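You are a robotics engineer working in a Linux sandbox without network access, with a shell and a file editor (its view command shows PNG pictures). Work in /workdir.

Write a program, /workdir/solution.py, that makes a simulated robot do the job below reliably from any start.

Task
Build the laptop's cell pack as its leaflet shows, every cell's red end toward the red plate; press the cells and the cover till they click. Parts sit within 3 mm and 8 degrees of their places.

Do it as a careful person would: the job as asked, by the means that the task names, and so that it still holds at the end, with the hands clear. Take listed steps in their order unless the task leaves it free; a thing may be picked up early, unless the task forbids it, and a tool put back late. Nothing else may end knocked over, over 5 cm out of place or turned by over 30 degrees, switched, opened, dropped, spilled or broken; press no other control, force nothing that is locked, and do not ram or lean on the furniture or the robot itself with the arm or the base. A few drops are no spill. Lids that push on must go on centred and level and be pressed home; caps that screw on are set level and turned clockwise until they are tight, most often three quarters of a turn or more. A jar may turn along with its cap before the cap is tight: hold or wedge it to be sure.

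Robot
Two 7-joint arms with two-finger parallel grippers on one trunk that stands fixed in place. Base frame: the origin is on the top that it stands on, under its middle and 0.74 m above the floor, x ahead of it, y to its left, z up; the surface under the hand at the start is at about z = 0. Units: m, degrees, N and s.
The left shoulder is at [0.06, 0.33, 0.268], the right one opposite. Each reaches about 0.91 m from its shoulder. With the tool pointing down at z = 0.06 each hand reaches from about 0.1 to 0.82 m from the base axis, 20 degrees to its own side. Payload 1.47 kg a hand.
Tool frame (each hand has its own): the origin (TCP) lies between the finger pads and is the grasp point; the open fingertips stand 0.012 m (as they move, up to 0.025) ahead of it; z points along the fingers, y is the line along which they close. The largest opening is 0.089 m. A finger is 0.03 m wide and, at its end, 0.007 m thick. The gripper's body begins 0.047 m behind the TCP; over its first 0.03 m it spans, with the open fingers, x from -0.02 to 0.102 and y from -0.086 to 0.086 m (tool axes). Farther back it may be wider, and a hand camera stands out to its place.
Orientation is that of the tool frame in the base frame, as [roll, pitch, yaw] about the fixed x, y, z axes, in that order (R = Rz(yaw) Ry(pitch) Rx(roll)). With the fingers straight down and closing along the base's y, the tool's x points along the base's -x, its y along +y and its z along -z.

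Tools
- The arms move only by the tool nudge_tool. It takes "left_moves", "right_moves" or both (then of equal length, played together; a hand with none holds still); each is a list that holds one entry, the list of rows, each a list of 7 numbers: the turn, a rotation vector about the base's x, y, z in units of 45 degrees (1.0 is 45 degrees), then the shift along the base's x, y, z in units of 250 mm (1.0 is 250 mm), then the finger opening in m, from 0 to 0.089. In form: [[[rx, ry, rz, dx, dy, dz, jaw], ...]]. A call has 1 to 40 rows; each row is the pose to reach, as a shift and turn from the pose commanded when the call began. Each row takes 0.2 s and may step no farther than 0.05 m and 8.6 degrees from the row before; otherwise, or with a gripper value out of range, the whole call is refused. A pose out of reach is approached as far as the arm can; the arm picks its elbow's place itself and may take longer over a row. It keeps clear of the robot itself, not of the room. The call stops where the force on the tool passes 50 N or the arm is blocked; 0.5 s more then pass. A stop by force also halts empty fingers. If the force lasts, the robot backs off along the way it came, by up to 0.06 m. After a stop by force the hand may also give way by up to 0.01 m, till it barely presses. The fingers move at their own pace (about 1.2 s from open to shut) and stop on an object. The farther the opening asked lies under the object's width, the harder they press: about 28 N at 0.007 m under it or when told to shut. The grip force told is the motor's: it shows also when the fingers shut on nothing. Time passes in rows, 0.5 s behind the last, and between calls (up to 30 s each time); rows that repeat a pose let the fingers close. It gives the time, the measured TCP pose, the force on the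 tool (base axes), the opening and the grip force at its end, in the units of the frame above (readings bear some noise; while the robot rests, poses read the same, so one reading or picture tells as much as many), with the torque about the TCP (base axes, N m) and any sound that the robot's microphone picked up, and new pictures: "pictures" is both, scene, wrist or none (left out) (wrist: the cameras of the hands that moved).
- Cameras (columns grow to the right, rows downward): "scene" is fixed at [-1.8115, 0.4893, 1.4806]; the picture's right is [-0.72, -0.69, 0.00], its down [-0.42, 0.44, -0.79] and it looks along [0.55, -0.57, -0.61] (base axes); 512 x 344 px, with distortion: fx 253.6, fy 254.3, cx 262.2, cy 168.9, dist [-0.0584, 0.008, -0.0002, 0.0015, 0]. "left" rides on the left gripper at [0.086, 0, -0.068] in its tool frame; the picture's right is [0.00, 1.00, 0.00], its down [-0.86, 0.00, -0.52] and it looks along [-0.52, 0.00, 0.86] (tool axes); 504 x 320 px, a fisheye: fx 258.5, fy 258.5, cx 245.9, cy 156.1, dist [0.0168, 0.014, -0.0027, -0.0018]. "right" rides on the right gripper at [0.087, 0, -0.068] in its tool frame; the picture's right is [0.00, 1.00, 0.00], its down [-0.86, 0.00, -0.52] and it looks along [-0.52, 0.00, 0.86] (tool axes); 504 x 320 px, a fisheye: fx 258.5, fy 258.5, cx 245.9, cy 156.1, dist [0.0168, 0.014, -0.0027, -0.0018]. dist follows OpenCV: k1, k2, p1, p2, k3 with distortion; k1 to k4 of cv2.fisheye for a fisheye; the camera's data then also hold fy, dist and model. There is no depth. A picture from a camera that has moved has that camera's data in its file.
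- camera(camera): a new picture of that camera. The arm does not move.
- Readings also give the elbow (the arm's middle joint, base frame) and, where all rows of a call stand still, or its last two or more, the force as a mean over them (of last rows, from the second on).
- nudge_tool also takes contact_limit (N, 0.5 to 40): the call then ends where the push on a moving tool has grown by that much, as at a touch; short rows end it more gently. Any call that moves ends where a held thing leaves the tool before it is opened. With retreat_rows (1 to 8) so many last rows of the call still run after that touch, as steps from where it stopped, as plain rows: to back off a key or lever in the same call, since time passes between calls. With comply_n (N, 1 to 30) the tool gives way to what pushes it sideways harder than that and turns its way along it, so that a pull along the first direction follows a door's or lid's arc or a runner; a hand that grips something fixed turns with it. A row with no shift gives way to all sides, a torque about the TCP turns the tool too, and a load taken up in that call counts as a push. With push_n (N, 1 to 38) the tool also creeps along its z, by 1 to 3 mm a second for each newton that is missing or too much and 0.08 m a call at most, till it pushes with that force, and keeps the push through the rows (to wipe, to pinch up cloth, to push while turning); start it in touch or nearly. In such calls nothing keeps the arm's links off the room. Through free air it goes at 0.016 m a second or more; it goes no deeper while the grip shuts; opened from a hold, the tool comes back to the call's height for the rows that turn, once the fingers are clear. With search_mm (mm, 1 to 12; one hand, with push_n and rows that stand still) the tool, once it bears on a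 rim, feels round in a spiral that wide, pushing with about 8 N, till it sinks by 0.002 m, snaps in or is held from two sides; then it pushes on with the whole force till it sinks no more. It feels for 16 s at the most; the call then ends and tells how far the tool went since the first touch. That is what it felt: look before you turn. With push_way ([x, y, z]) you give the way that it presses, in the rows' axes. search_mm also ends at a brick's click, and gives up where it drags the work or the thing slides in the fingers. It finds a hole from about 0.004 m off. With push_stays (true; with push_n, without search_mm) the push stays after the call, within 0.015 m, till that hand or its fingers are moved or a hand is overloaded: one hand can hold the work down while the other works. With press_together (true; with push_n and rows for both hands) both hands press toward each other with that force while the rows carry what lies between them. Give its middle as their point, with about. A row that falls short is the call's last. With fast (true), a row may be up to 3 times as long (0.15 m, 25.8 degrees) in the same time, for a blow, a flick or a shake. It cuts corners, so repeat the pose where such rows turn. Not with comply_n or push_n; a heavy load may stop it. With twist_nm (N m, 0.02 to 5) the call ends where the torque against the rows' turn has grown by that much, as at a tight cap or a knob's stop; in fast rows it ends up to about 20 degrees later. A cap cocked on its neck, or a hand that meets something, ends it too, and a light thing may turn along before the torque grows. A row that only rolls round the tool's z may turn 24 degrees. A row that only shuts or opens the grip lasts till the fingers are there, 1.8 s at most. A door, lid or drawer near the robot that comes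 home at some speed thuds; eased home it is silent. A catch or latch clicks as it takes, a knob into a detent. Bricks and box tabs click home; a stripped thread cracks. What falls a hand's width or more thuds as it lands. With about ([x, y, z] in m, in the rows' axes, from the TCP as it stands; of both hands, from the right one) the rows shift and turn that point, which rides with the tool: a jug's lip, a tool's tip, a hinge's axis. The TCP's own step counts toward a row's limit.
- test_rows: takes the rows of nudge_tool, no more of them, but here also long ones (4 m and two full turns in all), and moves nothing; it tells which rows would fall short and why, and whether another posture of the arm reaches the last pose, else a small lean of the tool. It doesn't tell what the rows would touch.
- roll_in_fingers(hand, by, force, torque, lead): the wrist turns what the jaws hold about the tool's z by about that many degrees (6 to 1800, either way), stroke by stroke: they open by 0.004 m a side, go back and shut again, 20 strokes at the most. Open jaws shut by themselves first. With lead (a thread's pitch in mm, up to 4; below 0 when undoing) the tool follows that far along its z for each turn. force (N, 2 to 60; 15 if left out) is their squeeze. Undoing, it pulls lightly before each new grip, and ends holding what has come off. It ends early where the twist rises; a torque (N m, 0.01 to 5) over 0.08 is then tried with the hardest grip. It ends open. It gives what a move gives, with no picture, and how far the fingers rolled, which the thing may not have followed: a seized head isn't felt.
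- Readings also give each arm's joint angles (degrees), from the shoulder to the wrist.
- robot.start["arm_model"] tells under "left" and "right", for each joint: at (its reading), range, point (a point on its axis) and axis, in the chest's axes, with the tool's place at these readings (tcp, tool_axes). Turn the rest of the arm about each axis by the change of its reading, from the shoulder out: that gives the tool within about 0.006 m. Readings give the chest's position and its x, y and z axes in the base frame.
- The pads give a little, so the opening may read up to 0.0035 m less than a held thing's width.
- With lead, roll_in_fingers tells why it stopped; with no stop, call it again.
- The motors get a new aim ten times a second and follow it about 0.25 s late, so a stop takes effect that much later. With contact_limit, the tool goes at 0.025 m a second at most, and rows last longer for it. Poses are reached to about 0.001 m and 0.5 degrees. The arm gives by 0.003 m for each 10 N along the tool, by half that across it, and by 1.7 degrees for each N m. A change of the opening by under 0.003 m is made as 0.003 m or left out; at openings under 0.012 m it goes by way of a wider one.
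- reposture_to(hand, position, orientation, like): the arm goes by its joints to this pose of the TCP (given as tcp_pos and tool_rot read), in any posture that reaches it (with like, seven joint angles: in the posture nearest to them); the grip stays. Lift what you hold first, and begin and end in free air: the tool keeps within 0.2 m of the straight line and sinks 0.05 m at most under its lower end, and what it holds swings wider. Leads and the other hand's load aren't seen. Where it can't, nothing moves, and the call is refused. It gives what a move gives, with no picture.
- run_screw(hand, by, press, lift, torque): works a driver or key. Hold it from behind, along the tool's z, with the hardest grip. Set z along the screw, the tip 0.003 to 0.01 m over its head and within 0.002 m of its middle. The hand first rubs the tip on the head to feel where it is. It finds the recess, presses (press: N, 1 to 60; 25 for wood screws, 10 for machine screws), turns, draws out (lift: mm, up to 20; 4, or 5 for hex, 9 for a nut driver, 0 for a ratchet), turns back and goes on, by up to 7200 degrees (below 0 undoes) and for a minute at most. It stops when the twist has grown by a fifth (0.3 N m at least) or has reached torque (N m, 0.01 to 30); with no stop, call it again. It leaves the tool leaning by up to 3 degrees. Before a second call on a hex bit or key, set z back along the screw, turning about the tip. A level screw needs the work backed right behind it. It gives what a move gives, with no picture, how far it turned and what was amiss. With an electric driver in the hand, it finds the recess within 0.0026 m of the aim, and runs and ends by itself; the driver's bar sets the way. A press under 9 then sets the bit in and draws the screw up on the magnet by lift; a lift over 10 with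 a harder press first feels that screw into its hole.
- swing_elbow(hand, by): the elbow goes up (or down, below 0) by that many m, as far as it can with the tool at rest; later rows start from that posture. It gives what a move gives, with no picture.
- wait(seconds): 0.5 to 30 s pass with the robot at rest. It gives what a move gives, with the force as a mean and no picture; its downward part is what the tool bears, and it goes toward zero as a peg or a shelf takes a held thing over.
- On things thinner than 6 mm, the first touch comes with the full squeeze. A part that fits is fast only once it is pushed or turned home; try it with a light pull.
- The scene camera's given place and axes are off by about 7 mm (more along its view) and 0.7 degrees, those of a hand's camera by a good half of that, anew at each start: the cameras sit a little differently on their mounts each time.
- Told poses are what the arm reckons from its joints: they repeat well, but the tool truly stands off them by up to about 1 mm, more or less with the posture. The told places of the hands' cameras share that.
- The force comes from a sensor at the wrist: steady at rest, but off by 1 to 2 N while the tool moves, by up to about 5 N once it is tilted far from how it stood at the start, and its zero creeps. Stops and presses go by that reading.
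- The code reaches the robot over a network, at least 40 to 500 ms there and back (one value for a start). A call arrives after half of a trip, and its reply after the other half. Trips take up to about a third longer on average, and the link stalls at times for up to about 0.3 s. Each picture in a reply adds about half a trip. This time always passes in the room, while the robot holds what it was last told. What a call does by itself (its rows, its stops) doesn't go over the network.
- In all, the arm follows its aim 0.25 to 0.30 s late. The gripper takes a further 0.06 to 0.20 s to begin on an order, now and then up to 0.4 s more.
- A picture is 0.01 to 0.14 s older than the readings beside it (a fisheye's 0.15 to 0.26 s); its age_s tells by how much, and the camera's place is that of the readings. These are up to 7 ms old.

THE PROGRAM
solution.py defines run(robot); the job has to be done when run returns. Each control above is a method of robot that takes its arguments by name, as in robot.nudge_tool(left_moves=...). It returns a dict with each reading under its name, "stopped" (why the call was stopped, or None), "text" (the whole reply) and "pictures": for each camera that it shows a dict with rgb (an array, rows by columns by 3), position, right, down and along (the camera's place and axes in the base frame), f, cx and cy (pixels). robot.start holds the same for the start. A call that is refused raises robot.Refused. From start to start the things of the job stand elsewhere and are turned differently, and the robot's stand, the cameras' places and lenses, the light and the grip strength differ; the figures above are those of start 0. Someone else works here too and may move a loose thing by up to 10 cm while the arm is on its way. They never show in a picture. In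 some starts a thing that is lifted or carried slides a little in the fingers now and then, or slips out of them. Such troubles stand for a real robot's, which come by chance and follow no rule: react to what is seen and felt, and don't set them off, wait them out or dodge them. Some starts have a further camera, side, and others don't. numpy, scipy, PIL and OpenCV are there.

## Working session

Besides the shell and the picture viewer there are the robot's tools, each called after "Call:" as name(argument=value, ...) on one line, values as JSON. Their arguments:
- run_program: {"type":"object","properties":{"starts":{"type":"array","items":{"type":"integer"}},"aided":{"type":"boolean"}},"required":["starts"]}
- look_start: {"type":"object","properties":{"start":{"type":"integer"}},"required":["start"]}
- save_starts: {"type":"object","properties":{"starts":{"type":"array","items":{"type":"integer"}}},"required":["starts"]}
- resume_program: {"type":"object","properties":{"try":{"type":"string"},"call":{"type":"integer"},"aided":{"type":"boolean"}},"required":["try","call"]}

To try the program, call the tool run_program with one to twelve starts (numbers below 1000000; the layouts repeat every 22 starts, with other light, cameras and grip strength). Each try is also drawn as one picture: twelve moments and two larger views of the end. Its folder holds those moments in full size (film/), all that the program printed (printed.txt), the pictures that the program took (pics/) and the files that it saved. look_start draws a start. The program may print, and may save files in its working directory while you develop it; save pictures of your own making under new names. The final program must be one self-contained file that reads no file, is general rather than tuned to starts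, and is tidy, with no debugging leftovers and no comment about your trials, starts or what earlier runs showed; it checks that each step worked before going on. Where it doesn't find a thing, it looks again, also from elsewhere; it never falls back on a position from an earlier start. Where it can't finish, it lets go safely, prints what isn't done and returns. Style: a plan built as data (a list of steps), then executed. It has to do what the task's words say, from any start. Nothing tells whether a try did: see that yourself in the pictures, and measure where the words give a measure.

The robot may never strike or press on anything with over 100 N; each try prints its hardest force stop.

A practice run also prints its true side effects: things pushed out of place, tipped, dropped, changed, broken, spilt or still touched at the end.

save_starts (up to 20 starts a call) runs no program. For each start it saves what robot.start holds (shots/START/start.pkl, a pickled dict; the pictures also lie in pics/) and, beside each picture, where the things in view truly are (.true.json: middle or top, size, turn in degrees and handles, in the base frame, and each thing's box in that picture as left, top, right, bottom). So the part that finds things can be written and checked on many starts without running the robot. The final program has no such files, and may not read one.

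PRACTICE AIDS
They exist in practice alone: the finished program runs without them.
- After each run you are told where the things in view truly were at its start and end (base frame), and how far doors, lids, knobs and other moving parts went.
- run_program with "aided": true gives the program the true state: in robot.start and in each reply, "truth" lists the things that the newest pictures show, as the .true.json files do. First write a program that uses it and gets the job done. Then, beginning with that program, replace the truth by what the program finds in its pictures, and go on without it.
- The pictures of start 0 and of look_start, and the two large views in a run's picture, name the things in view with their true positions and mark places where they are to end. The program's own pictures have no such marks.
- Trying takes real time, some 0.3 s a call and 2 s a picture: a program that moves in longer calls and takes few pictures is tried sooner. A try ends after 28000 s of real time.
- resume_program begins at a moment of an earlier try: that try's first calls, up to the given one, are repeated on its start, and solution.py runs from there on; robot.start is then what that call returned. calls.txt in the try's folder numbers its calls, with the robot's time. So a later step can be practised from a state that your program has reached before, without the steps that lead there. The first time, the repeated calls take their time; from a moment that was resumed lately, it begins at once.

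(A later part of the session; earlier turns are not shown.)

```bash
cd /workdir && cat src/h_bench.py
```

```text
# ---------------------------------------------------------------- keeping track of the things

# Where the hands look from: side, x, y and yaw. The later ones are for things that the first do not show.
LOOKOUTS = [('left', 0.3, 0.3, 0), ('left', 0.3, 0.3, 180), ('left', 0.3, 0.55, 180), ('left', 0.3, 0.55, 0),
            ('right', 0.3, -0.25, 0), ('right', 0.3, -0.25, 180), ('right', 0.3, 0.02, 180), ('right', 0.3, 0.02, 0)]
FURTHER_LOOKOUTS = [('right', 0.48, 0.0, 180), ('right', 0.48, -0.3, 180), ('left', 0.48, 0.3, 180),
                    ('right', 0.25, -0.5, 180), ('right', 0.3, -0.5, 0), ('left', 0.3, 0.75, 180),
                    ('left', 0.3, 0.75, 0), ('left', 0.48, 0.55, 180), ('left', 0.2, 0.15, 120),
                    ('right', 0.2, -0.15, 240), ('left', 0.2, 0.52, 270), ('right', 0.2, -0.52, 90)]
LOOKOUT_HEIGHT = 0.34
COUNTS = {SHELL: 1, COVER: 1, PLATE_RACK: 1, BOARD_RACK: 1, CELL: 6}
SLOTS = [pose(x * MM, 0, 13.8 * MM, 90) for x in (-60, -20, 20, 60)]
HALF_TURN = pose(yaw=180)
FLAT, FREE = (10, 10, 0, 0, 0, 10), (10, 10, 5, 0, 10, 10)


def levelled(place, height):
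    return pose(*place[:2, 3], height, heading(place))


def turned_like(place, other):
    """The place, or the same turned end for end if that is more like the other."""
    return place if place[:3, 0] @ other[:3, 0] >= 0 else place @ HALF_TURN


class Bench:
    """What lies where."""

    def __init__(self, body):
        self.body, self.parts, self.overview = body, [], []
        self.shell_shape = Shape(*SHELL.shape.solids, *mark_solids())

    def every(self, kind):
        return [part for part in self.parts if part.kind is kind]

    def loose(self, kind):
        return [part for part in self.every(kind) if part.base is not self.shell]

    @property
    def shell(self):
        return next(iter(self.every(SHELL)), None)

    def seat(self, part, seat):
        part.base, part.local = self.shell, seat
        self.shell_shape = Shape(*self.shell_shape.solids, *(solid.moved(seat) for solid in part.kind.shape.solids))

    # -- reading pictures

    def measure(self, kind, views, guess, covers=(), reaches=(8, 4, 2, 2)):
        """Fits a thing that lies on the table. A cell may also lie higher, on something."""
        shape = self.shell_shape if kind is SHELL else kind.shape
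        flat = fit(views, shape, levelled(guess, kind.height), FLAT, reaches, covers)
        if kind is not CELL:
            return flat
        free = fit(views, shape, (flat.place if flat.match > 0.6 else guess), FREE, reaches, covers)
        lies_flat = abs(free.place[2, 3] - kind.height) < 1.8 * MM and abs(free.place[2, 0]) < 0.05
        return flat if lies_flat or flat.match > free.match else free

    def sightings(self, kind, view, covers=()):
        """Fits of all things of a kind that a picture shows, with how sure each is."""
        found = []
        for score, guess in spot([view], kind, 0.25 if kind is CELL else 0.45):
            if kind is CELL and self.shell and self.shell.gaps(guess[:3, 3] * [1, 1, 0.5]) < 0:
                continue
            guesses = (guess, guess @ HALF_TURN) if kind in (SHELL, CELL) else (guess,)
            best = max((self.measure(kind, [view], each, covers) for each in guesses), key=lambda each: each.match)
            if best.match > 0.5:
                found.append((score * best.match, best))
        return found

    def register(self, kind, views):
        """Adds the things of a kind that are missing, as far as these pictures show them."""
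        found = [(sure / (1 + distance(each.place, view.camera) ** 2 * 5), each.place)
                 for view in views for sure, each in self.sightings(kind, view)]
        for _, place in sorted(found, key=lambda each: -each[0]):
            taken = any(other.gaps(place[:3, 3]) < 5 * MM for other in self.every(kind))
            if not taken and len(self.every(kind)) < COUNTS[kind]:
                self.parts.append(Part(kind, place))

    def track(self, part, views, covers=()):
        """Updates a thing's place from close pictures; tells whether they show it."""
        if part.base:
            return self.track(part.base, views, covers) and self.track_on_base(part, views, covers)
        found = self.measure(part.kind, views, part.place, covers)
        if found.match < 0.62:
            others = [other for other in self.every(part.kind) if other is not part]
            fits = [each for _, each in self.sightings(part.kind, views[-1], covers)
                    if distance(each.place, part.place) < 0.15
                    and all(other.gaps(each.place[:3, 3]) > 0 for other in others)]
            found = max([found] + fits, key=lambda each: each.match)
        if found.match < 0.5:
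            return False
        part.place = found.place if part.kind in (SHELL, CELL) else turned_like(found.place, part.place)
        return True

    def track_on_base(self, part, views, covers):
        found = fit(views, part.kind.shape, part.place, (3, 2, 0.2, 0, 0, 3), (4, 2, 2), covers)
        if found.match < 0.45:
            return False
        part.place = found.place
        return True

    # -- going to look

    def look_from(self, arm, tool):
        visit = arm.visit(tool, 0.0, arm.gap, arm.load)
        if visit:
            try:
                arm.go_above(visit)
                return arm.look()
            except Trouble:
                pass
        return None

    def look_out(self, side, x, y, yaw):
        arm = next(arm for arm in self.body.arms if arm.side == side)
        return self.look_from(arm, pose(x, y, LOOKOUT_HEIGHT, yaw) @ DOWN)

    def look_at(self, place, height, yaws, arms=None):
        """A picture from above a place, with the hand that gets there most easily."""
        tools = [pose(*place[:2, 3], height, heading(place) + yaw) @ pose(shift) @ DOWN
                 for yaw in yaws for shift in (0.0, -0.05)]
        visits = [arm.visit(tool, 0.0, arm.gap, arm.load) for arm in arms or self.body.arms for tool in tools]
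        for visit in sorted(filter(None, visits), key=lambda visit: visit.cost)[:3]:
            view = self.look_from(visit.arm, visit.tool)
            if view:
                return view
        return None

    def search(self, kind, near=None):
        """Looks round for missing things of a kind, first where one was last."""
        lookouts = LOOKOUTS + FURTHER_LOOKOUTS
        if near is not None:
            view = self.look_at(near, 0.24, (0, 90, 180, 270))
            self.register(kind, [view] if view else [])
            lookouts = sorted(lookouts, key=lambda lookout: np.hypot(*(near[:2, 3] - lookout[1:3])))
        for lookout in lookouts:
            if len(self.every(kind)) == COUNTS[kind]:
                return
            view = self.look_out(*lookout)
            self.register(kind, [view] if view else [])

    def recover(self, part):
        """Finds a thing again that is not where it was."""
        lost = part.base or part
        self.parts.remove(lost)
        known = list(self.parts)
        self.search(lost.kind, lost.place)
        found = [each for each in self.parts if each not in known]
        if found:
            lost.place = found[0].place if lost.kind in (SHELL, CELL) else turned_like(found[0].place, lost.place)
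            self.parts.remove(found[0])
        if found or lost.kind is not CELL:
            self.parts.append(lost)

    def calibrate(self, arm):
        """Finds how the hand's camera sits on its mount, from pictures of the shell from all round."""
        views, places = [], []
        for height, yaw in ((0.2, 90), (0.1, 90), (0.1, 180), (0.1, 270), (0.1, 0)):
            view = self.look_at(self.shell.place, height, (yaw, yaw + 35, yaw - 35)[:3 if views else 1], [arm])
            sightings = self.sightings(SHELL, view) if view and not views else []
            guess = max(sightings, key=lambda each: each[0])[1].place if sightings else self.shell.place
            found = view and fit([view], self.shell_shape, guess, (10, 10, 4, 1, 1, 5), (16, 8, 4, 2, 2))
            if found and found.match > 0.5:
                views.append(view)
                places.append(found.place)
                self.shell.place = levelled(found.place, 0.0)
        if len(views) < 3:
            return False
        mount, place, match = adjust_mount(views, self.shell_shape, places)
        if match < 0.5:
            return False
        arm.mount[:], self.shell.place = mount, place
        return True

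    def survey(self):
        room, start = self.body.room, self.body.reply['pictures']
        self.overview = [arm.view(start[arm.side]) for arm in self.body.arms if arm.side in start]
        for lookout in LOOKOUTS:
            room.find_walls(self.overview)
            self.overview += filter(None, [self.look_out(*lookout)])
        room.find_stands(self.overview)
        for view in self.overview:
            view.covers += [(STAND.shape, place) for place in room.stands]
        self.register(SHELL, self.overview)
        self.search(SHELL)
        if not self.shell:
            raise Trouble('the shell was not found')
        for arm in self.body.arms:
            self.calibrate(arm) or self.calibrate(arm)
        for kind in COUNTS:
            if kind is not SHELL:
                self.register(kind, self.overview)

    def find(self, kind):
        """The loose things of a kind; if none is known, they are looked for."""
        if not self.loose(kind):
            if kind in COUNTS:
                self.search(kind)
            elif kind is BOARD:
                self.find_board(self.find(BOARD_RACK)[0])
            else:
                self.find_plates(self.find(PLATE_RACK)[0])
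        if not self.loose(kind):
            raise Trouble(f'no {kind.name} was found')
        return self.loose(kind)

    def close_view(self, part, yaws, height=0.12):
        view = self.look_at(part.place, height, yaws)
        if not view:
            raise Trouble(f'no hand can look at the {part.kind.name}')
        if not self.track(part, [view]):
            self.recover(part)
            raise Trouble(f'the {part.kind.name} is not where it was')
        return view

    def find_plates(self, rack):
        """Tells the plates in the rack by the colour of their upper edges."""
        view = self.close_view(rack, (90, 270))
        self.parts = [part for part in self.parts if part.base is not rack]
        edge, slots = box(range(-20, 21, 5), [0], (6.5, 8)), {}
        for slot in SLOTS:
            shares = {paint: np.nan_to_num(view.share(colour, carried(rack.place @ slot, edge)))
                      for paint, colour in (('red', 'red'), ('black', 'dark'), ('white', 'white'))}
            shares['black'] -= shares['red']
            paint = max(shares, key=shares.get)
            if shares[paint] > 0.35:
                slots[paint] = slot[0, 3]
                self.parts.append(Part(PLATES[paint], slot, rack))
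        if slots.get('red', 0) > slots.get('black', 0):
            for part in (part for part in self.parts if part.base is rack):
                part.local = part.local @ HALF_TURN

    def find_board(self, rack):
        """The board's white connector marks its leading end, on the face with the chips."""
        connector = box((33, 36, 39, 42), [-2.5], (0, 2, 4))
        for yaws in ((90, 270), (90,), (270,)):
            view = self.close_view(rack, yaws, 0.08)
            slot = pose(z=14 * MM)
            if carried(inverse(rack.place), view.camera[:3, 3])[1] > 0:
                slot = slot @ HALF_TURN
            board = Part(BOARD, slot, rack)
            if self.track_on_base(board, [view], ()) and view.share('white', carried(board.place, connector)) > 0.3:
                self.parts.append(board)
                return

    def free_places(self, kind):
        """Places on the bare table with room for a thing and the fingers."""
        points, maps, _ = overhead(self.overview, 0.0)
        bare = np.uint8(maps['table'] > 0.7)
        for part in self.parts:
            bare[part.gaps(points + [0, 0, part.place[2, 3] + MM]) < 0] = 0
        room = cv2.distanceTransform(bare, cv2.DIST_L2, 5) * PITCH
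        return points[::7, ::7][room[::7, ::7] > kind.size[0] * MM / 2 + 0.015]
```

```bash
cd /workdir && cat src/i_job.py dev/hook.py dev/main.py
```

```text
# ---------------------------------------------------------------- the job

@dataclass
class Handling:
    """How a kind of part is held and put in; all in mm."""
    openings: tuple   # of the fingers as they come down
    squeeze: float    # the opening asked to hold it
    release: float    # the opening that lets it go
    bite: float       # how far the fingertips reach below its middle
    offsets: tuple    # where along its length it may be held
    drop: float       # how far above its seat it is let go


PLATE_HANDLING = Handling((18,), 0, 13, -2.7, (0,), 0)
HANDLING = {**{kind: PLATE_HANDLING for kind in PLATES.values()},
            BOARD: Handling((20,), 0, 13, -3.5, (0,), 0),
            CELL: Handling((36, 27), 8, 23, 4, (0, -10, 10, -20, 20), 14),
            COVER: Handling((76, 68), 45, 68, 2.8, (0, -15, 15), 0)}
RISE = 0.07
PRESS_LIMIT = 46.0
TRIES = 8


@dataclass
class Step:
    """A part, its seat in the shell's frame, and whether it is pressed till it clicks."""
    name: str
    kind: Kind
    seat: np.ndarray
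    clicks: bool = False


def seat(x, y, z, yaw=0):
    return pose(x * MM, y * MM, z * MM, yaw)


# The shell's x runs toward the red plate, its y toward the guard board; a cell's x runs toward its red end.
PLAN = [Step('red plate', PLATES['red'], seat(103.5, -2, 11.3, 90)),
        Step('black plate', PLATES['black'], seat(-103.5, -2, 11.3, 90)),
        Step('first white plate', PLATES['white'], seat(34.5, -2, 11.3, 90)),
        Step('second white plate', PLATES['white'], seat(-34.5, -2, 11.3, 90)),
        Step('guard board', BOARD, seat(0, 23.4, 11.5)),
        *(Step(f'cell {1 + k}', CELL, seat(x, y, 11.6), clicks=True)
          for k, (y, x) in enumerate(product((9.1, -13.1), (69, 0, -69)))),
        Step('cover', COVER, seat(0, 0, 15.5), clicks=True)]


@dataclass
class Grasp:
    """A way to take a part: the tool's pose in the part's frame, and the fingers' opening."""
    part: Part
    tool: np.ndarray
    opening: float
    cost: float

    def visit(self, arm):
        return arm.visit(self.part.place @ self.tool, RISE, self.opening)

    def visit_holding(self, arm, place, start=None):
        kind = self.part.kind
        return arm.visit(place @ self.tool, RISE, HANDLING[kind].release * MM, kind.balls(inverse(self.tool)), start)


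class Job:
    def __init__(self, robot):
        self.body = Body(robot)
        self.bench = Bench(self.body)

    # -- choosing

    def grasps(self, part, leans=(0,)):
        handling = HANDLING[part.kind]
        others = [other for other in self.bench.parts if other not in (part, part.base)
                  and other.kind not in (PLATE_RACK, BOARD_RACK) and distance(other.place, part.place) < 0.2]
        tip = fingertip(part.kind.size[1] * MM)
        for flip, offset, lean in product((0, 180), handling.offsets, leans):
            corner = handling.bite * np.cos(np.radians(lean)) + 15 * np.sin(np.radians(abs(lean)))
            tool = (pose(offset * MM, 0, max(corner - 6.5, 0) * MM, flip, lean)
                    @ pose(z=tip - handling.bite * MM) @ DOWN)
            costs = []
            for k, opening in enumerate(handling.openings):
                fingers = np.vstack([box(range(-15, 16, 5), way * (opening / 2 + np.array([0, thick / 2, thick])),
                                         [tip / MM - back]) for way in (1, -1) for thick, back in ((7, 0), (12, 14))])
                room = min((other.gaps(carried(part.place @ tool, fingers)).min() for other in others), default=1.0)
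                costs.append(0.5 * k + 8 * ramp(room, 4 * MM, -4 * MM) ** 2)
            cost = min(costs) + abs(offset) / 12 + abs(lean) / 20 + sum(
                4 * np.allclose(tool, failed, atol=1e-3) + 1 for failed in part.failures)
            yield Grasp(part, tool, handling.openings[np.argmin(costs)] * MM, cost)

    def seatings(self, step):
        """The poses in which a part fits its seat, with a cost for those that are the other way round."""
        return [(step.seat, 0)] + ([] if step.kind in (CELL, BOARD) else [(step.seat @ HALF_TURN, 8)])

    def direct_way(self, step, parts):
        """The best grasp with which one hand can both take a part and put it in: grasp, both visits and the seat."""
        best, least = None, np.inf
        for grasp in sorted((each for part in parts for each in self.grasps(part)), key=lambda each: each.cost):
            for arm, (seating, extra) in product(self.body.arms, self.seatings(step)):
                take = grasp.cost + extra < least - 0.5 and grasp.visit(arm)
                if take and grasp.cost + extra + take.cost < least:
                    place = raised(self.bench.shell.place @ seating, HANDLING[step.kind].drop * MM)
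                    put = grasp.visit_holding(arm, place, take.way[-1])
                    if put and grasp.cost + extra + take.cost + put.cost < least:
                        best, least = (grasp, take, put, seating), grasp.cost + extra + take.cost + put.cost
        return best

    def stopover(self, step, grasp, arm):
        """A visit that lays a held part on the bare table, from where a hand can take it to its seat."""
        kind, shell = grasp.part.kind, self.bench.shell.place
        points = self.bench.free_places(kind)
        handy = np.array([0.33, 0.5 * (shell[1, 3] + shoulder(arm.side)[1] / 3), 0])
        for point in points[np.argsort(np.linalg.norm(points - handy, axis=1))][:60:2]:
            for turn in (0, 180, 90, 270):
                place = pose(*point[:2], kind.height, heading(shell) + turn)
                put = grasp.visit_holding(arm, place)
                if put and put.cost < 4 and self.direct_way(step, [Part(kind, place)]):
                    return put
        raise Trouble(f'there is no place to put the {kind.name} down')

    # -- handling

    def take(self, grasp, visit, *later):
        arm, part, handling = visit.arm, grasp.part, HANDLING[grasp.part.kind]
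        arm.go_above(visit, *later)
        arm.grip(grasp.opening)
        views = [arm.look()]
        for height in (0.032, 0.032, None):
            before = part.place
            if not self.bench.track(part, views[-2:]) and not self.bench.track(part, views[-1:]):
                self.bench.recover(part)
                raise Trouble(f'the {part.kind.name} is not where it was')
            tool = part.place @ grasp.tool
            shift, turn = difference(visit.tool, tool)
            if np.linalg.norm(shift) > 0.012 or np.linalg.norm(turn) > 0.25:
                raise Trouble(f'the {part.kind.name} has moved')
            if height is None or len(views) > 1 and distance(before, part.place) < 2 * MM:
                break
            views.append(arm.look(raised(tool, height)))
        part.failures.append(grasp.tool)
        arm.move(raised(tool, 0.02))
        if arm.feel(tool, 4.0, 3 * MM) and arm.tool[2, 3] - tool[2, 3] > 2.5 * MM:
            raise Trouble(f'the fingers met something beside the {part.kind.name}')
        arm.grip(handling.squeeze * MM)
        hold = inverse(arm.tool) @ part.place
        along = unit(hold[:3, 0] * [1, 0, 1])
        across = np.array([0, np.sign(hold[1, 1]), 0])
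        arm.held, arm.hold = part, np.eye(4)
        arm.hold[:3] = np.column_stack([along, across, np.cross(along, across), hold[:3, 3] * [1, 0, 1]])
        self.check_grip(arm)
        arm.move(raised(arm.aim, 0.015), 5 * MM)
        arm.move(raised(tool, RISE))
        self.check_grip(arm)
        part.failures.pop()

    def check_grip(self, arm):
        width = arm.held.kind.size[1] * MM
        if abs(arm.gap - width) > min(3 * MM, 0.6 * width):
            raise Trouble(f'the {arm.held.kind.name} is not between the fingers')

    def measure_hold(self, arm, view):
        """Sees how the part lies in the fingers."""
        kind, guess = arm.held.kind, arm.tool @ arm.hold
        found = fit([view], kind.shape, guess, (3, 1, 1, 0, 2, 1), (6, 3, 2, 2))
        return found

    def sight_shell(self, arm, views):
        shell = self.bench.shell
        if not self.bench.track(shell, views, arm.covers):
            self.bench.recover(shell)
            raise Trouble('the shell is not where it was')

    def insert(self, arm, step, seating, visit):
        """Carries the held part to its seat and lets it go there."""
        kind, handling, shell = step.kind, HANDLING[step.kind], self.bench.shell
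        if kind is COVER:
            aside = [raised(visit.hover, 0.01) @ pose(y=way * 0.11) for way in (1, -1)]
            for view in (self.bench.look_from(arm, tool) for tool in aside):
                if view:
                    self.sight_shell(arm, [view])
        arm.go_above(visit)
        for _ in range(3):
            view = arm.look() if distance(arm.tool, visit.hover) < 2 * MM else arm.look(raised(tool, 0.035))
            self.check_grip(arm)
            self.measure_hold(arm, view)
            before = shell.place
            if kind is not COVER:
                self.sight_shell(arm, [view])
            tool = raised(shell.place @ seating, handling.drop * MM) @ inverse(arm.hold)
            if distance(tool, visit.tool) > 0.015:
                raise Trouble('the shell has moved')
            if arm.tool[2, 3] < tool[2, 3] + 0.04 and distance(before, shell.place) < 2 * MM:
                break
            arm.move(raised(tool, 0.035))
        clear = (22.5 + (kind.size[2] / 2)) * MM - (tool @ arm.hold)[2, 3]
        for x, y in ((0, 0), (1, 0), (-1, 0), (0, 1), (0, -1), (2, 0), (-2, 0)):
            target = tool @ pose(x * MM, y * MM)
            arm.move(raised(target, clear), 0.015, 1)
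            arm.feel(raised(target, 0.0 if handling.drop else -2 * MM))
            self.check_grip(arm)
            if arm.tool[2, 3] - target[2, 3] < 2 * MM:
                break
            arm.move(raised(arm.aim, clear + target[2, 3] - arm.tool[2, 3]))
        else:
            raise Trouble(f'the {kind.name} does not go in')
        self.let_go(arm)

    def let_go(self, arm):
        part = arm.held
        part.base = None
        part.place, arm.held = arm.tool @ arm.hold, None
        arm.grip(HANDLING[part.kind].release * MM)

    def lay_down(self, arm, visit):
        arm.go_above(visit)
        arm.move(raised(visit.tool, 0.025))
        arm.feel(raised(visit.tool, -2 * MM), stride=3 * MM)
        self.let_go(arm)
        arm.move(visit.hover)

    def check_seated(self, arm, part, seating):
        view = arm.look(raised(arm.aim, 0.035))
        shell = self.bench.shell
        if part.kind is COVER:
            found = fit([view], COVER.shape, shell.place @ seating, (5, 5, 2, 0, 2, 3))
        else:
            self.bench.track(shell, [view], [(part.kind.shape, shell.place @ seating)])
            found = fit([view], part.kind.shape, shell.place @ seating, (2, 2, 2, 0, 5, 3), (4, 2, 2),
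                        [(SHELL.shape, shell.place)])
        return found

    def press(self, arm, top):
        """Presses straight down on the point below the hand, harder and harder, till it clicks."""
        clicks = self.body.clicks
        arm.grip(0.0)
        tool = raised(arm.aim, top + fingertip(0.0) - arm.aim[2, 3])
        arm.move(raised(tool, 6 * MM), rests=2)
        idle = arm.reading('force')[2]
        if not arm.feel(raised(tool, -4 * MM)):
            raise Trouble('there is nothing to press')
        for _ in range(16):
            if self.body.clicks > clicks or arm.push(1.2 * MM) - idle > PRESS_LIMIT:
                break
        arm.move(raised(tool, 0.01), 5 * MM)
        arm.move(raised(tool, 0.06))
        if self.body.clicks == clicks:
            raise Trouble('there was no click')

    def do(self, step):
        parts = self.bench.find(step.kind)
        way = self.direct_way(step, parts)
        if not way:
            grasps = sorted((each for part in parts for each in self.grasps(part, (0, -20, 20, -40, 40))), key=lambda each: each.cost)
            takes = [(grasp, grasp.visit(arm)) for grasp in grasps for arm in self.body.arms]
            takes = [each for each in takes if each[1]]
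            if not takes or step.kind not in (CELL, COVER):
                raise Trouble(f'no hand reaches the {step.kind.name}')
            grasp, take = min(takes, key=lambda each: each[0].cost + each[1].cost)
            put = self.stopover(step, grasp, take.arm)
            self.take(grasp, take, put)
            self.lay_down(take.arm, put)
            return self.do(step)
        grasp, take, put, seating = way
        arm = take.arm
        self.take(grasp, take, put)
        self.insert(arm, step, seating, put)
        self.check_seated(arm, grasp.part, seating)
        self.bench.seat(grasp.part, seating)
        if step.clicks:
            self.press(arm, seating[2, 3] + step.kind.size[2] * MM / 2)
        else:
            arm.move(raised(arm.aim, 0.035))

    def back_off(self):
        for arm in self.body.arms:
            if arm.tool[2, 3] < 0.09:
                arm.move(raised(arm.aim, 0.1 - arm.tool[2, 3]))


def run(robot):
    job = Job(robot)
    job.bench.survey()
    for step in PLAN:
        for _ in range(3):
            try:
                job.do(step)
                break
            except Trouble as trouble:
                print(f'{step.name}: {trouble}')
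                if any(arm.held for arm in job.body.arms):
                    return
                job.back_off()
        else:
            return


# ================================================================ development hook
import pickle, time, traceback, builtins
np.set_printoptions(precision=2, suppress=True, linewidth=200)
_log = open('log.txt', 'w'); SHOTS = []; TAG = ['']; T0 = time.process_time(); TRUTH = {}
def note(*a): builtins.print(*a, file=_log, flush=True)
def ps(m): return '(%.1f %.1f %.1f|%.1f)' % (*m[:3, 3] * 1e3, heading(m))
def things(r):
    t = r.get('truth')
    return (t['things'] if isinstance(t, dict) else t) or []
class Spy:
    def __init__(s, robot): s.r = robot; s.start = robot.start; s.Refused = robot.Refused; s.n = 0; s.last = robot.start
    def __getattr__(s, name):
        def call(**k):
            s.n += 1
            try: r = getattr(s.r, name)(**k)
            except s.Refused as e:
                note(f'#{s.n} {name} REFUSED', e, k if name != 'nudge_tool' else ''); raise
            if name == 'test_rows':
                note(f'#{s.n} test', r['text'][:300]); return r
            s.last = r
            h = k.get('hand') or ('left' if 'left_moves' in k else 'right')
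            x = ''
            if name == 'reposture_to': x = 'J%s off %.0f' % (np.round(r[h + '_joint angles']).astype(int), abs(np.array(k['like']) - r[h + '_joint angles']).max())
            elif name == 'nudge_tool':
                w = np.array(k[h + '_moves'][0]); x = 'd%s r%.1f n%d%s%s' % (w[-1, 3:6] * 250, np.linalg.norm(w[-1, :3]) * 45, len(w), ' lim%g' % k['contact_limit'] if 'contact_limit' in k else '', ' PIC%d' % len(SHOTS) if 'pictures' in k else '')
            note(f"  #{s.n} t{r['time_s']:.0f} {name[:3]} {h[0]} {x} -> {np.array(r[h + '_tcp_pos']) * 1e3} g{r[h + '_finger_gap'] * 1e3:.1f} F{np.array(r[h + '_force'])}", r.get('heard') or '', 'STOP ' + r['stopped'][:110] if r['stopped'] else '')
            return r
        return call
_view = Arm.view
def view_(self, picture):
    v = _view(self, picture); v.n = len(SHOTS); v.truth = things(self.body.reply)
    SHOTS.append(dict(pic={**picture, 'rgb': cv2.imencode('.png', picture['rgb'])[1]}, tool=self.tool, mount=self.mount.copy(), gap=self.gap, hand=self.side, tag=TAG[0], truth=v.truth,
                      held=self.held and self.held.kind.name, hold=self.hold, call=self.body.robot.n, joints=[a.joints for a in self.body.arms]))
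    return v
Arm.view = view_
def guarded(main):
    def run(robot):
        try: main(Spy(robot))
        except Exception:
            note(traceback.format_exc()); print('CRASH', traceback.format_exc()[-600:])
        finally:
            note('cpu %.0f' % (time.process_time() - T0)); pickle.dump(SHOTS, open('shots.pkl', 'wb'))
    return run
NAMES = {'shell': 'shell', 'cover': 'cover', 'cell': 'lithium', 'plate rack': 'plate rack', 'board rack': 'board rack', 'guard board': 'guard', 'red plate': 'red con', 'black plate': 'black con', 'white plate': 'white con'}
def versus(kind, place, view):
    ts = [t for t in getattr(view, 'truth', []) if NAMES.get(kind.name, '?') in t['name'] and 'centre' in t]
    if not ts: return ''
    t = min(ts, key=lambda t: np.linalg.norm(place[:3, 3] - t['centre']))
    d = place[:3, :3].T @ (place[:3, 3] - t['centre']) * 1e3
    a = (heading(place) - t['yaw'] - (90 if 'plate' in kind.name and 'rack' not in kind.name else 0) + 180) % 360 - 180
    return 'ERR[%.1f %.1f %.1f|%.1f] tilt%s' % (*d[:2], 0 if 'rack' in kind.name or kind is SHELL else d[2], a, t['tilt'])
def spy(cls, name, after=None, before=None):
    f = getattr(cls, name)
    def g(self, *a, **k):
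        if before: before(self, *a, **k)
        try: r = f(self, *a, **k)
        except Trouble as e:
            if not hasattr(e, 'seen'): note('!! TROUBLE in', name, ':', e); e.seen = 1
            raise
        if after: after(r, self, *a, **k)
        return r
    setattr(cls, name, g)
LAST = []
_fit = fit
def fit(views, shape, guess, slack, reaches=(8, 4, 2, 2), covers=()):
    r = _fit(views, shape, guess, slack, reaches, covers); LAST.append(r); return r
def fits():
    s = ' '.join('%.2f/%d' % (r.match, r.count) for r in LAST[-6:]); LAST.clear(); return s
def tag(t): TAG[0] = t
spy(Bench, 'track', lambda r, s, p, v, *a: note('   track', p.kind.name, r, ps(p.place), 'p%.1f' % -np.degrees(p.place[2, 0]), versus(p.kind, p.place, v[-1]), fits()))
spy(Bench, 'register', lambda r, s, k, v: note('   register', k.name, [ps(p.place) for p in s.every(k)], fits() and ''))
spy(Bench, 'calibrate', lambda r, s, a: note('   calibrated', a.side, r, (inverse(CAMERA_MOUNT) @ a.mount)[:3, 3] * 1e3, np.degrees(difference(CAMERA_MOUNT, a.mount)[1]), ps(s.shell.place), fits()), lambda s, a: tag('cal'))
spy(Room, 'find_stands', lambda r, s, v: note('   room', s.walls, [ps(p) for p in s.stands]))
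spy(Job, 'do', None, lambda s, st: (note('== STEP', st.name, 'cpu %.0f' % (time.process_time() - T0)), tag(st.name)))
spy(Job, 'take', None, lambda s, g, v, *l: note(' take', g.part.kind.name, ps(g.part.place), v.arm.side, 'grasp', ps(g.tool), 'lean %.0f' % np.degrees(g.tool[2, 0]), 'open', g.opening, 'cost %.1f %.1f' % (g.cost, v.cost), ['%.1f' % x.cost for x in l]))
def rel(a, b): d = inverse(a) @ b; return '[%.1f %.1f %.1f|p%.1f y%.1f]' % (*d[:3, 3] * 1e3, -np.degrees(d[2, 0]), heading(d))
spy(Job, 'measure_hold', lambda r, s, a, v: note('   hold', rel(a.tool @ a.hold, r.place), fits(), 'spread', r.spread, 'book', versus(a.held.kind, a.tool @ a.hold, v)))
spy(Job, 'check_seated', lambda r, s, a, p, seat: note('   seated', rel(s.bench.shell.place @ seat, r.place), fits(), versus(p.kind, s.bench.shell.place @ seat, type('V', (), dict(truth=SHOTS[-1]['truth'])))))
for n in ('insert', 'press', 'lay_down'): spy(Job, n, None, lambda s, *a, n=n: note(' ' + n))
for n in ('find_plates', 'find_board'): spy(Bench, n, lambda r, s, rack: note('   racked', [(p.kind.name, ps(p.local)) for p in s.parts if p.base is rack]))
for n in ('recover', 'search'): spy(Bench, n, None, lambda s, *a, n=n: note(' ' + n))
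for n in ('travel', 'park', 'move'): spy(Arm, n)
run = guarded(run)
```

Call:
run_program(starts=[17], aided=true)

```text
start 17: the program ran to its end; ended at 338 s after 177 calls; force stops 0; side effects: pack cell is still touched; picture: runs/017_start17/film.png
truly, at the start (base frame, m): lower battery shell middle [0.269, -0.082, 0.006], turned -92.0 degrees; black contact plate middle [0.402, 0.12, 0.014], turned -94.0 degrees; white contact plate middle [0.408, 0.2, 0.014], turned -94.0 degrees; white contact plate middle [0.4, 0.08, 0.014], turned -94.0 degrees; red contact plate middle [0.405, 0.16, 0.014], turned -94.0 degrees; green guard board middle [0.351, -0.308, 0.014], turned -96.0 degrees; green lithium cell middle [0.225, 0.291, 0.009], turned 100.0 degrees; green lithium cell middle [0.281, 0.311, 0.009], turned 120.0 degrees; green lithium cell middle [0.154, 0.094, 0.013], turned 172.0 degrees; green lithium cell middle [0.442, -0.16, 0.009], turned 74.0 degrees; green lithium cell middle [0.162, -0.015, 0.009], turned 48.0 degrees; green lithium cell middle [0.506, -0.256, 0.009], turned 93.0 degrees; battery cover middle [0.363, -0.086, 0.01], turned -91.0 degrees; pink plate rack middle [0.404, 0.14, 0.006], turned -94.0 degrees; battery leaflet middle [0.632, 0.032, 0.133], turned -101.0 degrees; pink board rack middle [0.351, -0.308, 0.006], turned -96.0 degrees
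truly, at the end (base frame, m): lower battery shell middle [0.267, -0.082, 0.006], turned -92.0 degrees; black contact plate middle [0.271, 0.021, 0.011], turned -92.0 degrees; white contact plate middle [0.266, -0.048, 0.011], turned -92.0 degrees; white contact plate middle [0.264, -0.116, 0.011], turned -92.0 degrees; red contact plate middle [0.261, -0.186, 0.011], turned -92.0 degrees; green guard board middle [0.291, -0.083, 0.012], turned -92.0 degrees; green lithium cell middle [0.225, 0.291, 0.009], turned 100.0 degrees; green lithium cell middle [0.28, 0.311, 0.079], turned 121.0 degrees; green lithium cell middle [0.154, 0.094, 0.013], turned 172.0 degrees; green lithium cell middle [0.442, -0.16, 0.009], turned 74.0 degrees; green lithium cell middle [0.077, -0.052, 0.009], turned 25.0 degrees; green lithium cell middle [0.274, -0.152, 0.012], turned -92.0 degrees; battery cover middle [0.363, -0.086, 0.01], turned -91.0 degrees; pink cell rest middle [0.209, 0.143, 0.004], turned -89.0 degrees; pink plate rack middle [0.404, 0.14, 0.006], turned -94.0 degrees; letter c keycap middle [0.322, -0.506, 0.006], turned -96.0 degrees
cell 1: the cell has moved
cell 2: reposture_to was refused: it found no way there; nothing moved
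```

```bash
cd /workdir && grep -v '^  #' runs/017_start17/log.txt | cut -c1-260; tail -30 runs/017_start17/log.txt | cut -c1-260
```

```text
   room [0.77 0.58] ['(534.0 54.0 0.0|-102.0)', '(489.0 -690.0 0.0|-90.0)']
   register shell ['(265.6 -77.2 0.0|-91.8)'] 
 search
   calibrated left True [-1.06  0.16  0.97] [-0.49 -0.1  -0.35] (268.8 -82.1 0.0|-91.6) 0.86/395 0.86/395 0.89/395 0.84/408 0.98/358 0.96/368
   calibrated right True [-2.36  0.35 -2.88] [ 0.46 -0.66 -0.09] (268.6 -82.0 0.0|-91.8) 0.71/410 0.82/410 0.86/317 0.89/368 0.96/363 0.90/383
   register cover ['(362.0 -87.1 10.0|88.6)'] 
   register plate rack ['(404.6 140.1 0.0|86.1)'] 
   register board rack ['(350.4 -308.6 0.0|83.6)'] 
   register cell ['(442.3 -159.6 9.2|74.2)', '(281.0 311.9 9.2|120.1)', '(225.2 291.9 9.2|100.2)', '(506.4 -256.9 7.6|91.2)', '(161.6 -12.7 9.2|47.7)', '(148.7 92.0 8.3|178.9)'] 
== STEP red plate cpu 22
   track plate rack True (404.1 139.5 0.0|85.8) p-0.0 ERR[-0.5 -0.1 0.0|179.8] tilt0 0.96/110
   racked [('white plate', '(-60.0 0.0 13.8|-90.0)'), ('black plate', '(-20.0 0.0 13.8|-90.0)'), ('red plate', '(20.0 0.0 13.8|-90.0)'), ('white plate', '(60.0 0.0 13.8|-90.0)')]
 take red plate (405.6 159.4 13.8|-4.2) left grasp (0.0 0.0 27.2|-0.0) lean -0 open 0.018000000000000002 cost 0.0 0.7 ['0.4']
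   track plate rack True (403.6 139.5 0.0|86.3) p-0.0 ERR[-0.5 0.4 0.0|-179.7] tilt0 0.99/110
   track red plate True (406.4 159.5 13.8|-4.0) p-0.0 ERR[1.4 -0.4 -0.2|0.0] tilt0 0.84/92
   track plate rack True (403.6 139.4 0.0|86.2) p-0.0 ERR[-0.6 0.4 0.0|-179.8] tilt0 0.96/212
   track red plate True (406.4 159.4 13.8|-4.0) p-0.0 ERR[1.5 -0.5 -0.2|-0.0] tilt0 0.85/184
 insert
   hold [-1.4 0.2 0.2|p-0.1 y-0.1] 0.94/34 spread [0.75 0.36 0.98 0.   1.99 0.9 ] book ERR[0.5 -0.5 -0.2|0.2] tilt1
   track shell True (268.9 -82.4 0.0|-91.7) p-0.0 ERR[0.4 -0.1 0.0|0.3] tilt0 0.90/362
   hold [-1.5 0.3 0.2|p-0.1 y-0.1] 1.00/34 spread [0.75 0.36 0.98 0.   1.99 0.9 ] book ERR[0.7 -0.6 -0.5|0.2] tilt1
   track shell True (269.1 -82.4 0.0|-91.8) p-0.0 ERR[0.4 0.1 0.0|0.2] tilt0 0.95/318
   track shell True (268.5 -82.4 0.0|-92.0) p-0.0 ERR[0.3 0.5 0.0|0.0] tilt0 0.95/321
   seated [0.8 -0.2 -0.4|p0.7 y0.3] 0.93/44 ERR[0.0 -0.7 0.3|0.0] tilt0
== STEP black plate cpu 23
 take black plate (402.3 119.5 13.8|-3.8) left grasp (0.0 0.0 27.2|-0.0) lean -0 open 0.018000000000000002 cost 0.0 0.4 ['0.3']
   track plate rack True (403.9 139.2 0.0|86.0) p-0.0 ERR[-0.8 0.0 0.0|180.0] tilt0 0.98/110
   track black plate True (402.0 119.5 13.8|-3.7) p-0.0 ERR[0.0 -0.5 -0.2|0.3] tilt0 0.61/92
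   track plate rack True (404.0 139.3 0.0|86.1) p-0.0 ERR[-0.7 -0.1 0.0|-179.9] tilt0 0.98/212
   track black plate True (401.9 119.5 13.8|-3.8) p-0.0 ERR[-0.1 -0.5 -0.2|0.2] tilt0 0.54/184
 insert
   hold [0.7 0.1 0.0|p0.0 y0.0] 0.74/38 spread [2.72 0.33 0.99 0.   1.99 0.85] book ERR[-0.3 -0.6 -0.3|0.1] tilt1
   track shell True (268.5 -82.4 0.0|-91.8) p-0.0 ERR[0.4 0.5 0.0|0.2] tilt0 0.96/425
   hold [1.2 0.0 -0.1|p0.1 y0.1] 0.58/38 spread [2.78 0.36 1.   0.   2.   0.89] book ERR[-0.4 -0.6 0.0|0.1] tilt1
   track shell True (268.4 -82.5 0.0|-91.8) p-0.0 ERR[0.4 0.4 0.0|0.2] tilt0 0.94/375
   track shell True (268.7 -82.3 0.0|-91.8) p-0.0 ERR[0.3 0.8 0.0|0.2] tilt0 0.97/374
   seated [0.6 1.6 -1.1|p-1.0 y-0.7] 0.67/76 ERR[-1.0 0.2 0.3|0.2] tilt0
== STEP first white plate cpu 24
 take white plate (399.9 79.4 13.8|-3.9) left grasp (0.0 0.0 27.2|-0.0) lean -0 open 0.018000000000000002 cost 0.0 0.2 ['0.2']
   track plate rack True (403.8 138.9 0.0|86.2) p-0.0 ERR[-1.1 0.1 0.0|-179.8] tilt0 0.98/110
   track white plate True (400.7 79.3 13.8|-4.1) p-0.0 ERR[0.7 -0.6 -0.2|-0.1] tilt0 0.80/92
   track plate rack True (404.1 139.0 0.0|86.2) p-0.0 ERR[-1.0 -0.2 0.0|-179.8] tilt0 0.92/211
   track white plate True (401.1 79.4 13.8|-3.8) p-0.0 ERR[1.1 -0.5 -0.2|0.2] tilt0 0.77/184
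 insert
   hold [-1.7 0.3 0.2|p-0.1 y0.0] 0.68/34 spread [0.75 0.37 0.98 0.   1.99 0.91] book ERR[1.1 0.2 0.7|0.2] tilt0
   track shell True (268.3 -82.3 0.0|-91.9) p-0.0 ERR[0.3 0.3 0.0|0.1] tilt0 0.84/485
   hold [-1.8 0.2 0.2|p-0.1 y-0.0] 0.94/34 spread [0.76 0.37 0.98 0.   1.99 0.9 ] book ERR[0.9 -0.8 -0.5|0.2] tilt0
   track shell True (268.6 -82.2 0.0|-91.9) p-0.0 ERR[0.2 0.6 0.0|0.1] tilt0 0.86/456
   track shell True (267.6 -82.1 0.0|-92.3) p-0.0 ERR[0.0 0.6 0.0|-0.3] tilt0 0.83/454
   seated [0.4 -0.3 -0.3|p-0.1 y0.3] 1.00/44 ERR[0.2 0.6 0.3|-0.3] tilt0
== STEP second white plate cpu 25
 take white plate (408.1 198.9 13.8|-3.8) left grasp (0.0 0.0 27.2|-0.0) lean -0 open 0.018000000000000002 cost 0.0 0.5 ['0.3']
   track plate rack True (403.7 139.2 0.0|86.0) p-0.0 ERR[-0.8 0.2 0.0|180.0] tilt0 1.00/110
   track white plate True (409.1 199.1 13.8|-3.5) p-0.0 ERR[1.1 -0.9 -0.2|0.5] tilt0 0.72/92
   track plate rack True (403.8 139.3 0.0|86.0) p-0.0 ERR[-0.7 0.2 0.0|-180.0] tilt0 1.00/211
   track white plate True (409.1 199.2 13.8|-3.5) p-0.0 ERR[1.1 -0.7 -0.2|0.5] tilt0 0.74/184
 insert
   hold [-1.4 0.1 0.2|p-0.2 y-0.1] 0.50/34 spread [0.75 0.39 0.98 0.   1.99 0.92] book ERR[0.7 -0.7 -0.2|-0.4] tilt1
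   track shell True (266.9 -82.9 0.0|-92.3) p-0.0 ERR[0.9 -0.1 0.0|-0.3] tilt0 0.82/563
   hold [-1.4 0.2 0.2|p-0.1 y-0.0] 0.94/34 spread [0.75 0.36 0.98 0.   1.99 0.9 ] book ERR[1.5 0.2 0.4|-0.4] tilt1
   track shell True (267.8 -82.2 0.0|-92.2) p-0.0 ERR[0.1 0.8 0.0|-0.2] tilt0 0.83/525
   track shell True (267.5 -82.5 0.0|-92.3) p-0.0 ERR[0.4 0.5 0.0|-0.3] tilt0 0.84/524
   seated [0.7 -0.2 -0.4|p0.3 y-0.3] 1.00/44 ERR[0.9 0.1 0.3|-0.3] tilt0
== STEP guard board cpu 25
   track board rack True (350.9 -308.5 0.0|83.5) p-0.0 ERR[-0.5 0.1 0.0|179.5] tilt0 1.00/88
   racked [('guard board', '(0.0 -0.4 14.0|-179.9)')]
 take guard board (351.3 -308.5 14.0|-96.3) right grasp (0.0 0.0 28.0|180.0) lean -0 open 0.02 cost 0.0 0.2 ['0.4']
   track board rack True (350.5 -308.5 0.0|83.5) p-0.0 ERR[-0.6 0.4 0.0|179.5] tilt0 0.86/116 1.00/76
   track guard board True (351.1 -308.0 14.0|-96.6) p-0.0 ERR[-0.0 0.1 0.0|-0.6] tilt0 0.93/116
   track board rack True (350.6 -308.7 0.0|83.5) p-0.0 ERR[-0.8 0.3 0.0|179.5] tilt0 1.00/137
   track guard board True (351.1 -308.3 14.0|-96.5) p-0.0 ERR[0.3 0.2 0.0|-0.5] tilt0 0.93/232
 insert
   hold [0.1 0.7 0.1|p0.1 y0.0] 0.89/46 spread [0.67 0.22 0.99 0.   1.94 0.34] book ERR[-0.0 -0.1 -0.2|-0.5] tilt1
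   track shell True (267.0 -82.3 0.0|-92.5) p-0.0 ERR[0.3 0.1 0.0|-0.5] tilt0 0.91/498
   hold [0.0 0.7 0.1|p0.1 y0.1] 0.98/46 spread [0.67 0.22 0.99 0.   1.94 0.34] book ERR[-0.1 0.3 0.0|-0.5] tilt1
   track shell True (267.1 -82.2 0.0|-92.5) p-0.0 ERR[0.2 0.1 0.0|-0.5] tilt0 0.90/368
   track shell True (267.3 -82.4 0.0|-92.5) p-0.0 ERR[0.4 0.3 0.0|-0.5] tilt0 0.89/373
   seated [0.5 0.7 0.3|p0.0 y-0.0] 0.96/57 ERR[0.4 -0.3 -0.5|-0.5] tilt0
== STEP cell 1 cpu 26
 take cell (161.6 -12.7 9.2|47.7) right grasp (0.0 0.0 20.5|180.0) lean -0 open 0.036000000000000004 cost 0.0 0.5 ['0.5']
   track cell True (161.9 -14.6 9.2|48.0) p-0.0 ERR[0.2 0.4 0.2|-0.0] tilt0 0.90/92 0.89/92
   track cell True (77.7 -51.8 11.1|25.8) p2.6 ERR[0.7 -0.1 2.1|0.8] tilt73 0.46/182 0.45/182 1.00/60 1.00/60 0.56/50 0.56/50
!! TROUBLE in take : the cell has moved
== STEP cell 1 cpu 27
 take cell (506.4 -256.9 7.6|91.2) right grasp (0.0 0.0 20.5|180.0) lean -0 open 0.036000000000000004 cost 0.0 1.5 ['0.5']
   track cell True (505.6 -254.3 8.9|92.8) p4.5 ERR[1.8 0.3 0.1|-0.2] tilt0 0.86/92 0.86/92
   track cell True (505.6 -255.6 9.2|92.7) p-0.0 ERR[0.4 0.3 0.2|-0.3] tilt0 0.88/184 0.87/184
 insert
   hold [-1.0 0.1 0.8|p-0.1 y-0.1] 0.94/50 spread [0.59 0.13 0.73 0.   0.77 0.3 ] book ERR[0.9 -0.1 -0.5|0.3] tilt0
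   track shell True (267.7 -82.1 0.0|-92.5) p-0.0 ERR[0.1 0.7 0.0|-0.5] tilt0 0.89/335
   hold [-1.0 0.1 0.9|p0.0 y-0.1] 0.92/50 spread [0.59 0.14 0.73 0.   0.77 0.31] book ERR[0.7 -0.1 0.1|0.3] tilt0
   track shell True (267.7 -82.2 0.0|-92.4) p-0.0 ERR[0.2 0.7 0.0|-0.4] tilt0 0.89/308
   track shell True (267.6 -81.7 0.0|-92.5) p-0.0 ERR[-0.3 0.6 0.0|-0.5] tilt0 0.86/371
   seated [0.1 -0.3 0.7|p4.4 y-0.1] 0.95/40 ERR[-0.0 0.7 -0.4|-0.5] tilt5
 press
== STEP cell 2 cpu 29
 take cell (281.0 311.9 9.2|120.1) left grasp (0.0 0.0 20.5|180.0) lean -0 open 0.036000000000000004 cost 0.0 1.4 ['0.7']
   track cell True (280.7 311.2 9.2|120.3) p-0.0 ERR[0.3 0.1 0.2|0.3] tilt0 0.91/92 0.91/92
   track cell True (280.9 311.3 9.2|120.3) p-0.0 ERR[0.3 -0.1 0.2|0.3] tilt0 0.94/182 0.94/182
 insert
#177 reposture_to REFUSED it found no way there; nothing moved {'hand': 'left', 'position': [0.5571455415772213, 0.15474694374881906, 0.1504751673768161], 'orientation': [160.38941619676208, -34.99338426889558, 35.360114053081], 'like': [-86.09448610164452, -1
!! TROUBLE in travel : reposture_to was refused: it found no way there; nothing moved
cpu 30
   seated [0.1 -0.3 0.7|p4.4 y-0.1] 0.95/40 ERR[-0.0 0.7 -0.4|-0.5] tilt5
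 press
  #157 t305 nud r d[0. 0. 0.] r0.0 n1 -> [ 274.  -151.7   81.5] g0.0 F[0.  0.5 0.1]  
  #158 t306 nud r d[  0.    0.  -30.1] r0.0 n4 -> [ 273.7 -151.8   51.3] g0.0 F[ 0.2  0.5 -0.1]  
  #159 t308 nud r d[  0.   0. -10.] r0.0 n7 lim3 -> [ 273.9 -151.6   44.8] g0.0 F[0.  0.1 0.5]  STOP stopped in row 7 (right hand): the force on the tool changed by as much as was asked; the commanded pose now l
  #160 t310 nud r d[ 0.   0.  -1.2] r0.0 n3 -> [ 274.2 -151.6   44.6] g0.0 F[-0.1 -0.9  2.9]  
  #161 t311 nud r d[ 0.   0.  -1.2] r0.0 n3 -> [ 274.2 -151.5   44.5] g0.0 F[-0.4 -2.1  6.6]  
  #162 t312 nud r d[ 0.   0.  -1.2] r0.0 n3 -> [ 274.9 -151.5   44.6] g0.0 F[-0.6 -2.9  9.5] snap 
  #163 t314 nud r d[-0.07  0.17 14.1 ] r0.2 n3 -> [ 274.  -151.3   55.7] g0.0 F[ 0.1  0.5 -0.2]  
  #164 t315 nud r d[ 0.  0. 50.] r0.0 n2 -> [ 274.2 -151.5  105.9] g0.0 F[ 0.2  0.4 -0.5]  
== STEP cell 2 cpu 29
 take cell (281.0 311.9 9.2|120.1) left grasp (0.0 0.0 20.5|180.0) lean -0 open 0.036000000000000004 cost 0.0 1.4 ['0.7']
  #165 t319 rep r J[  58  -65  -45  122  -43  109 -131] off 2 -> [ 337.2 -490.5  340. ] g0.0 F[0.2 0.3 0. ]  
  #166 t322 rep l J[  1 -29  24 126 -80  53 119] off 35 -> [528.9 244.1 542.1] g12.9 F[-0.2  1.3  0. ]  
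  #167 t324 rep l J[ -40  -34   44  141 -101    1   85] off 5 -> [542.1 234.6 328.9] g12.9 F[ 0.4  0.4 -0.5]  
  #168 t326 rep l J[ -89  -44   71  153 -129  -57   61] off 1 -> [280.5 312.1  99.5] g12.9 F[-0.1  0.1 -0.4]  
  #169 t327 nud l d[0. 0. 0.] r0.0 n1 -> [280.8 312.   99.6] g36.0 F[ 0.1  0.  -0.1]  
  #170 t328 nud l d[0. 0. 0.] r0.0 n1 PIC52 -> [280.8 312.   99.6] g36.0 F[-0.2  0.  -0.3]  
   track cell True (280.7 311.2 9.2|120.3) p-0.0 ERR[0.3 0.1 0.2|0.3] tilt0 0.91/92 0.91/92
  #171 t330 nud l d[ -0.26  -0.7  -38.  ] r0.2 n4 PIC53 -> [280.4 311.1  61.7] g36.0 F[-0.4  0.  -0.2]  
   track cell True (280.9 311.3 9.2|120.3) p-0.0 ERR[0.3 -0.1 0.2|0.3] tilt0 0.94/182 0.94/182
  #172 t331 nud l d[  0.24   0.08 -12.  ] r0.0 n1 -> [280.5 310.8  49.8] g36.0 F[-0.2  0.1 -0.2]  
  #173 t333 nud l d[  0.   0. -20.] r0.0 n7 lim4 -> [281.2 311.6  30.1] g36.0 F[-0.2 -0.1 -0.2]  
  #174 t334 nud l d[0. 0. 0.] r0.0 n1 -> [281.3 311.4  30.1] g18.5 F[-0.1 -0.2 -0.2]  
  #175 t336 nud l d[ 0.  0. 15.] r0.0 n4 -> [280.7 311.2  44.8] g18.5 F[ 0.1  0.1 -0.9]  
  #176 t337 nud l d[ 0.  0. 55.] r0.0 n2 -> [280.4 310.9 100.5] g18.5 F[-0.1  0.1 -0.9]  
 insert
#177 reposture_to REFUSED it found no way there; nothing moved {'hand': 'left', 'position': [0.5571455415772213, 0.15474694374881906, 0.1504751673768161], 'orientation': [160.38941619676208, -34.99338426889558, 35.360114053081], 'like': [-86.09448610164452, -1
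!! TROUBLE in travel : reposture_to was refused: it found no way there; nothing moved
cpu 30
```

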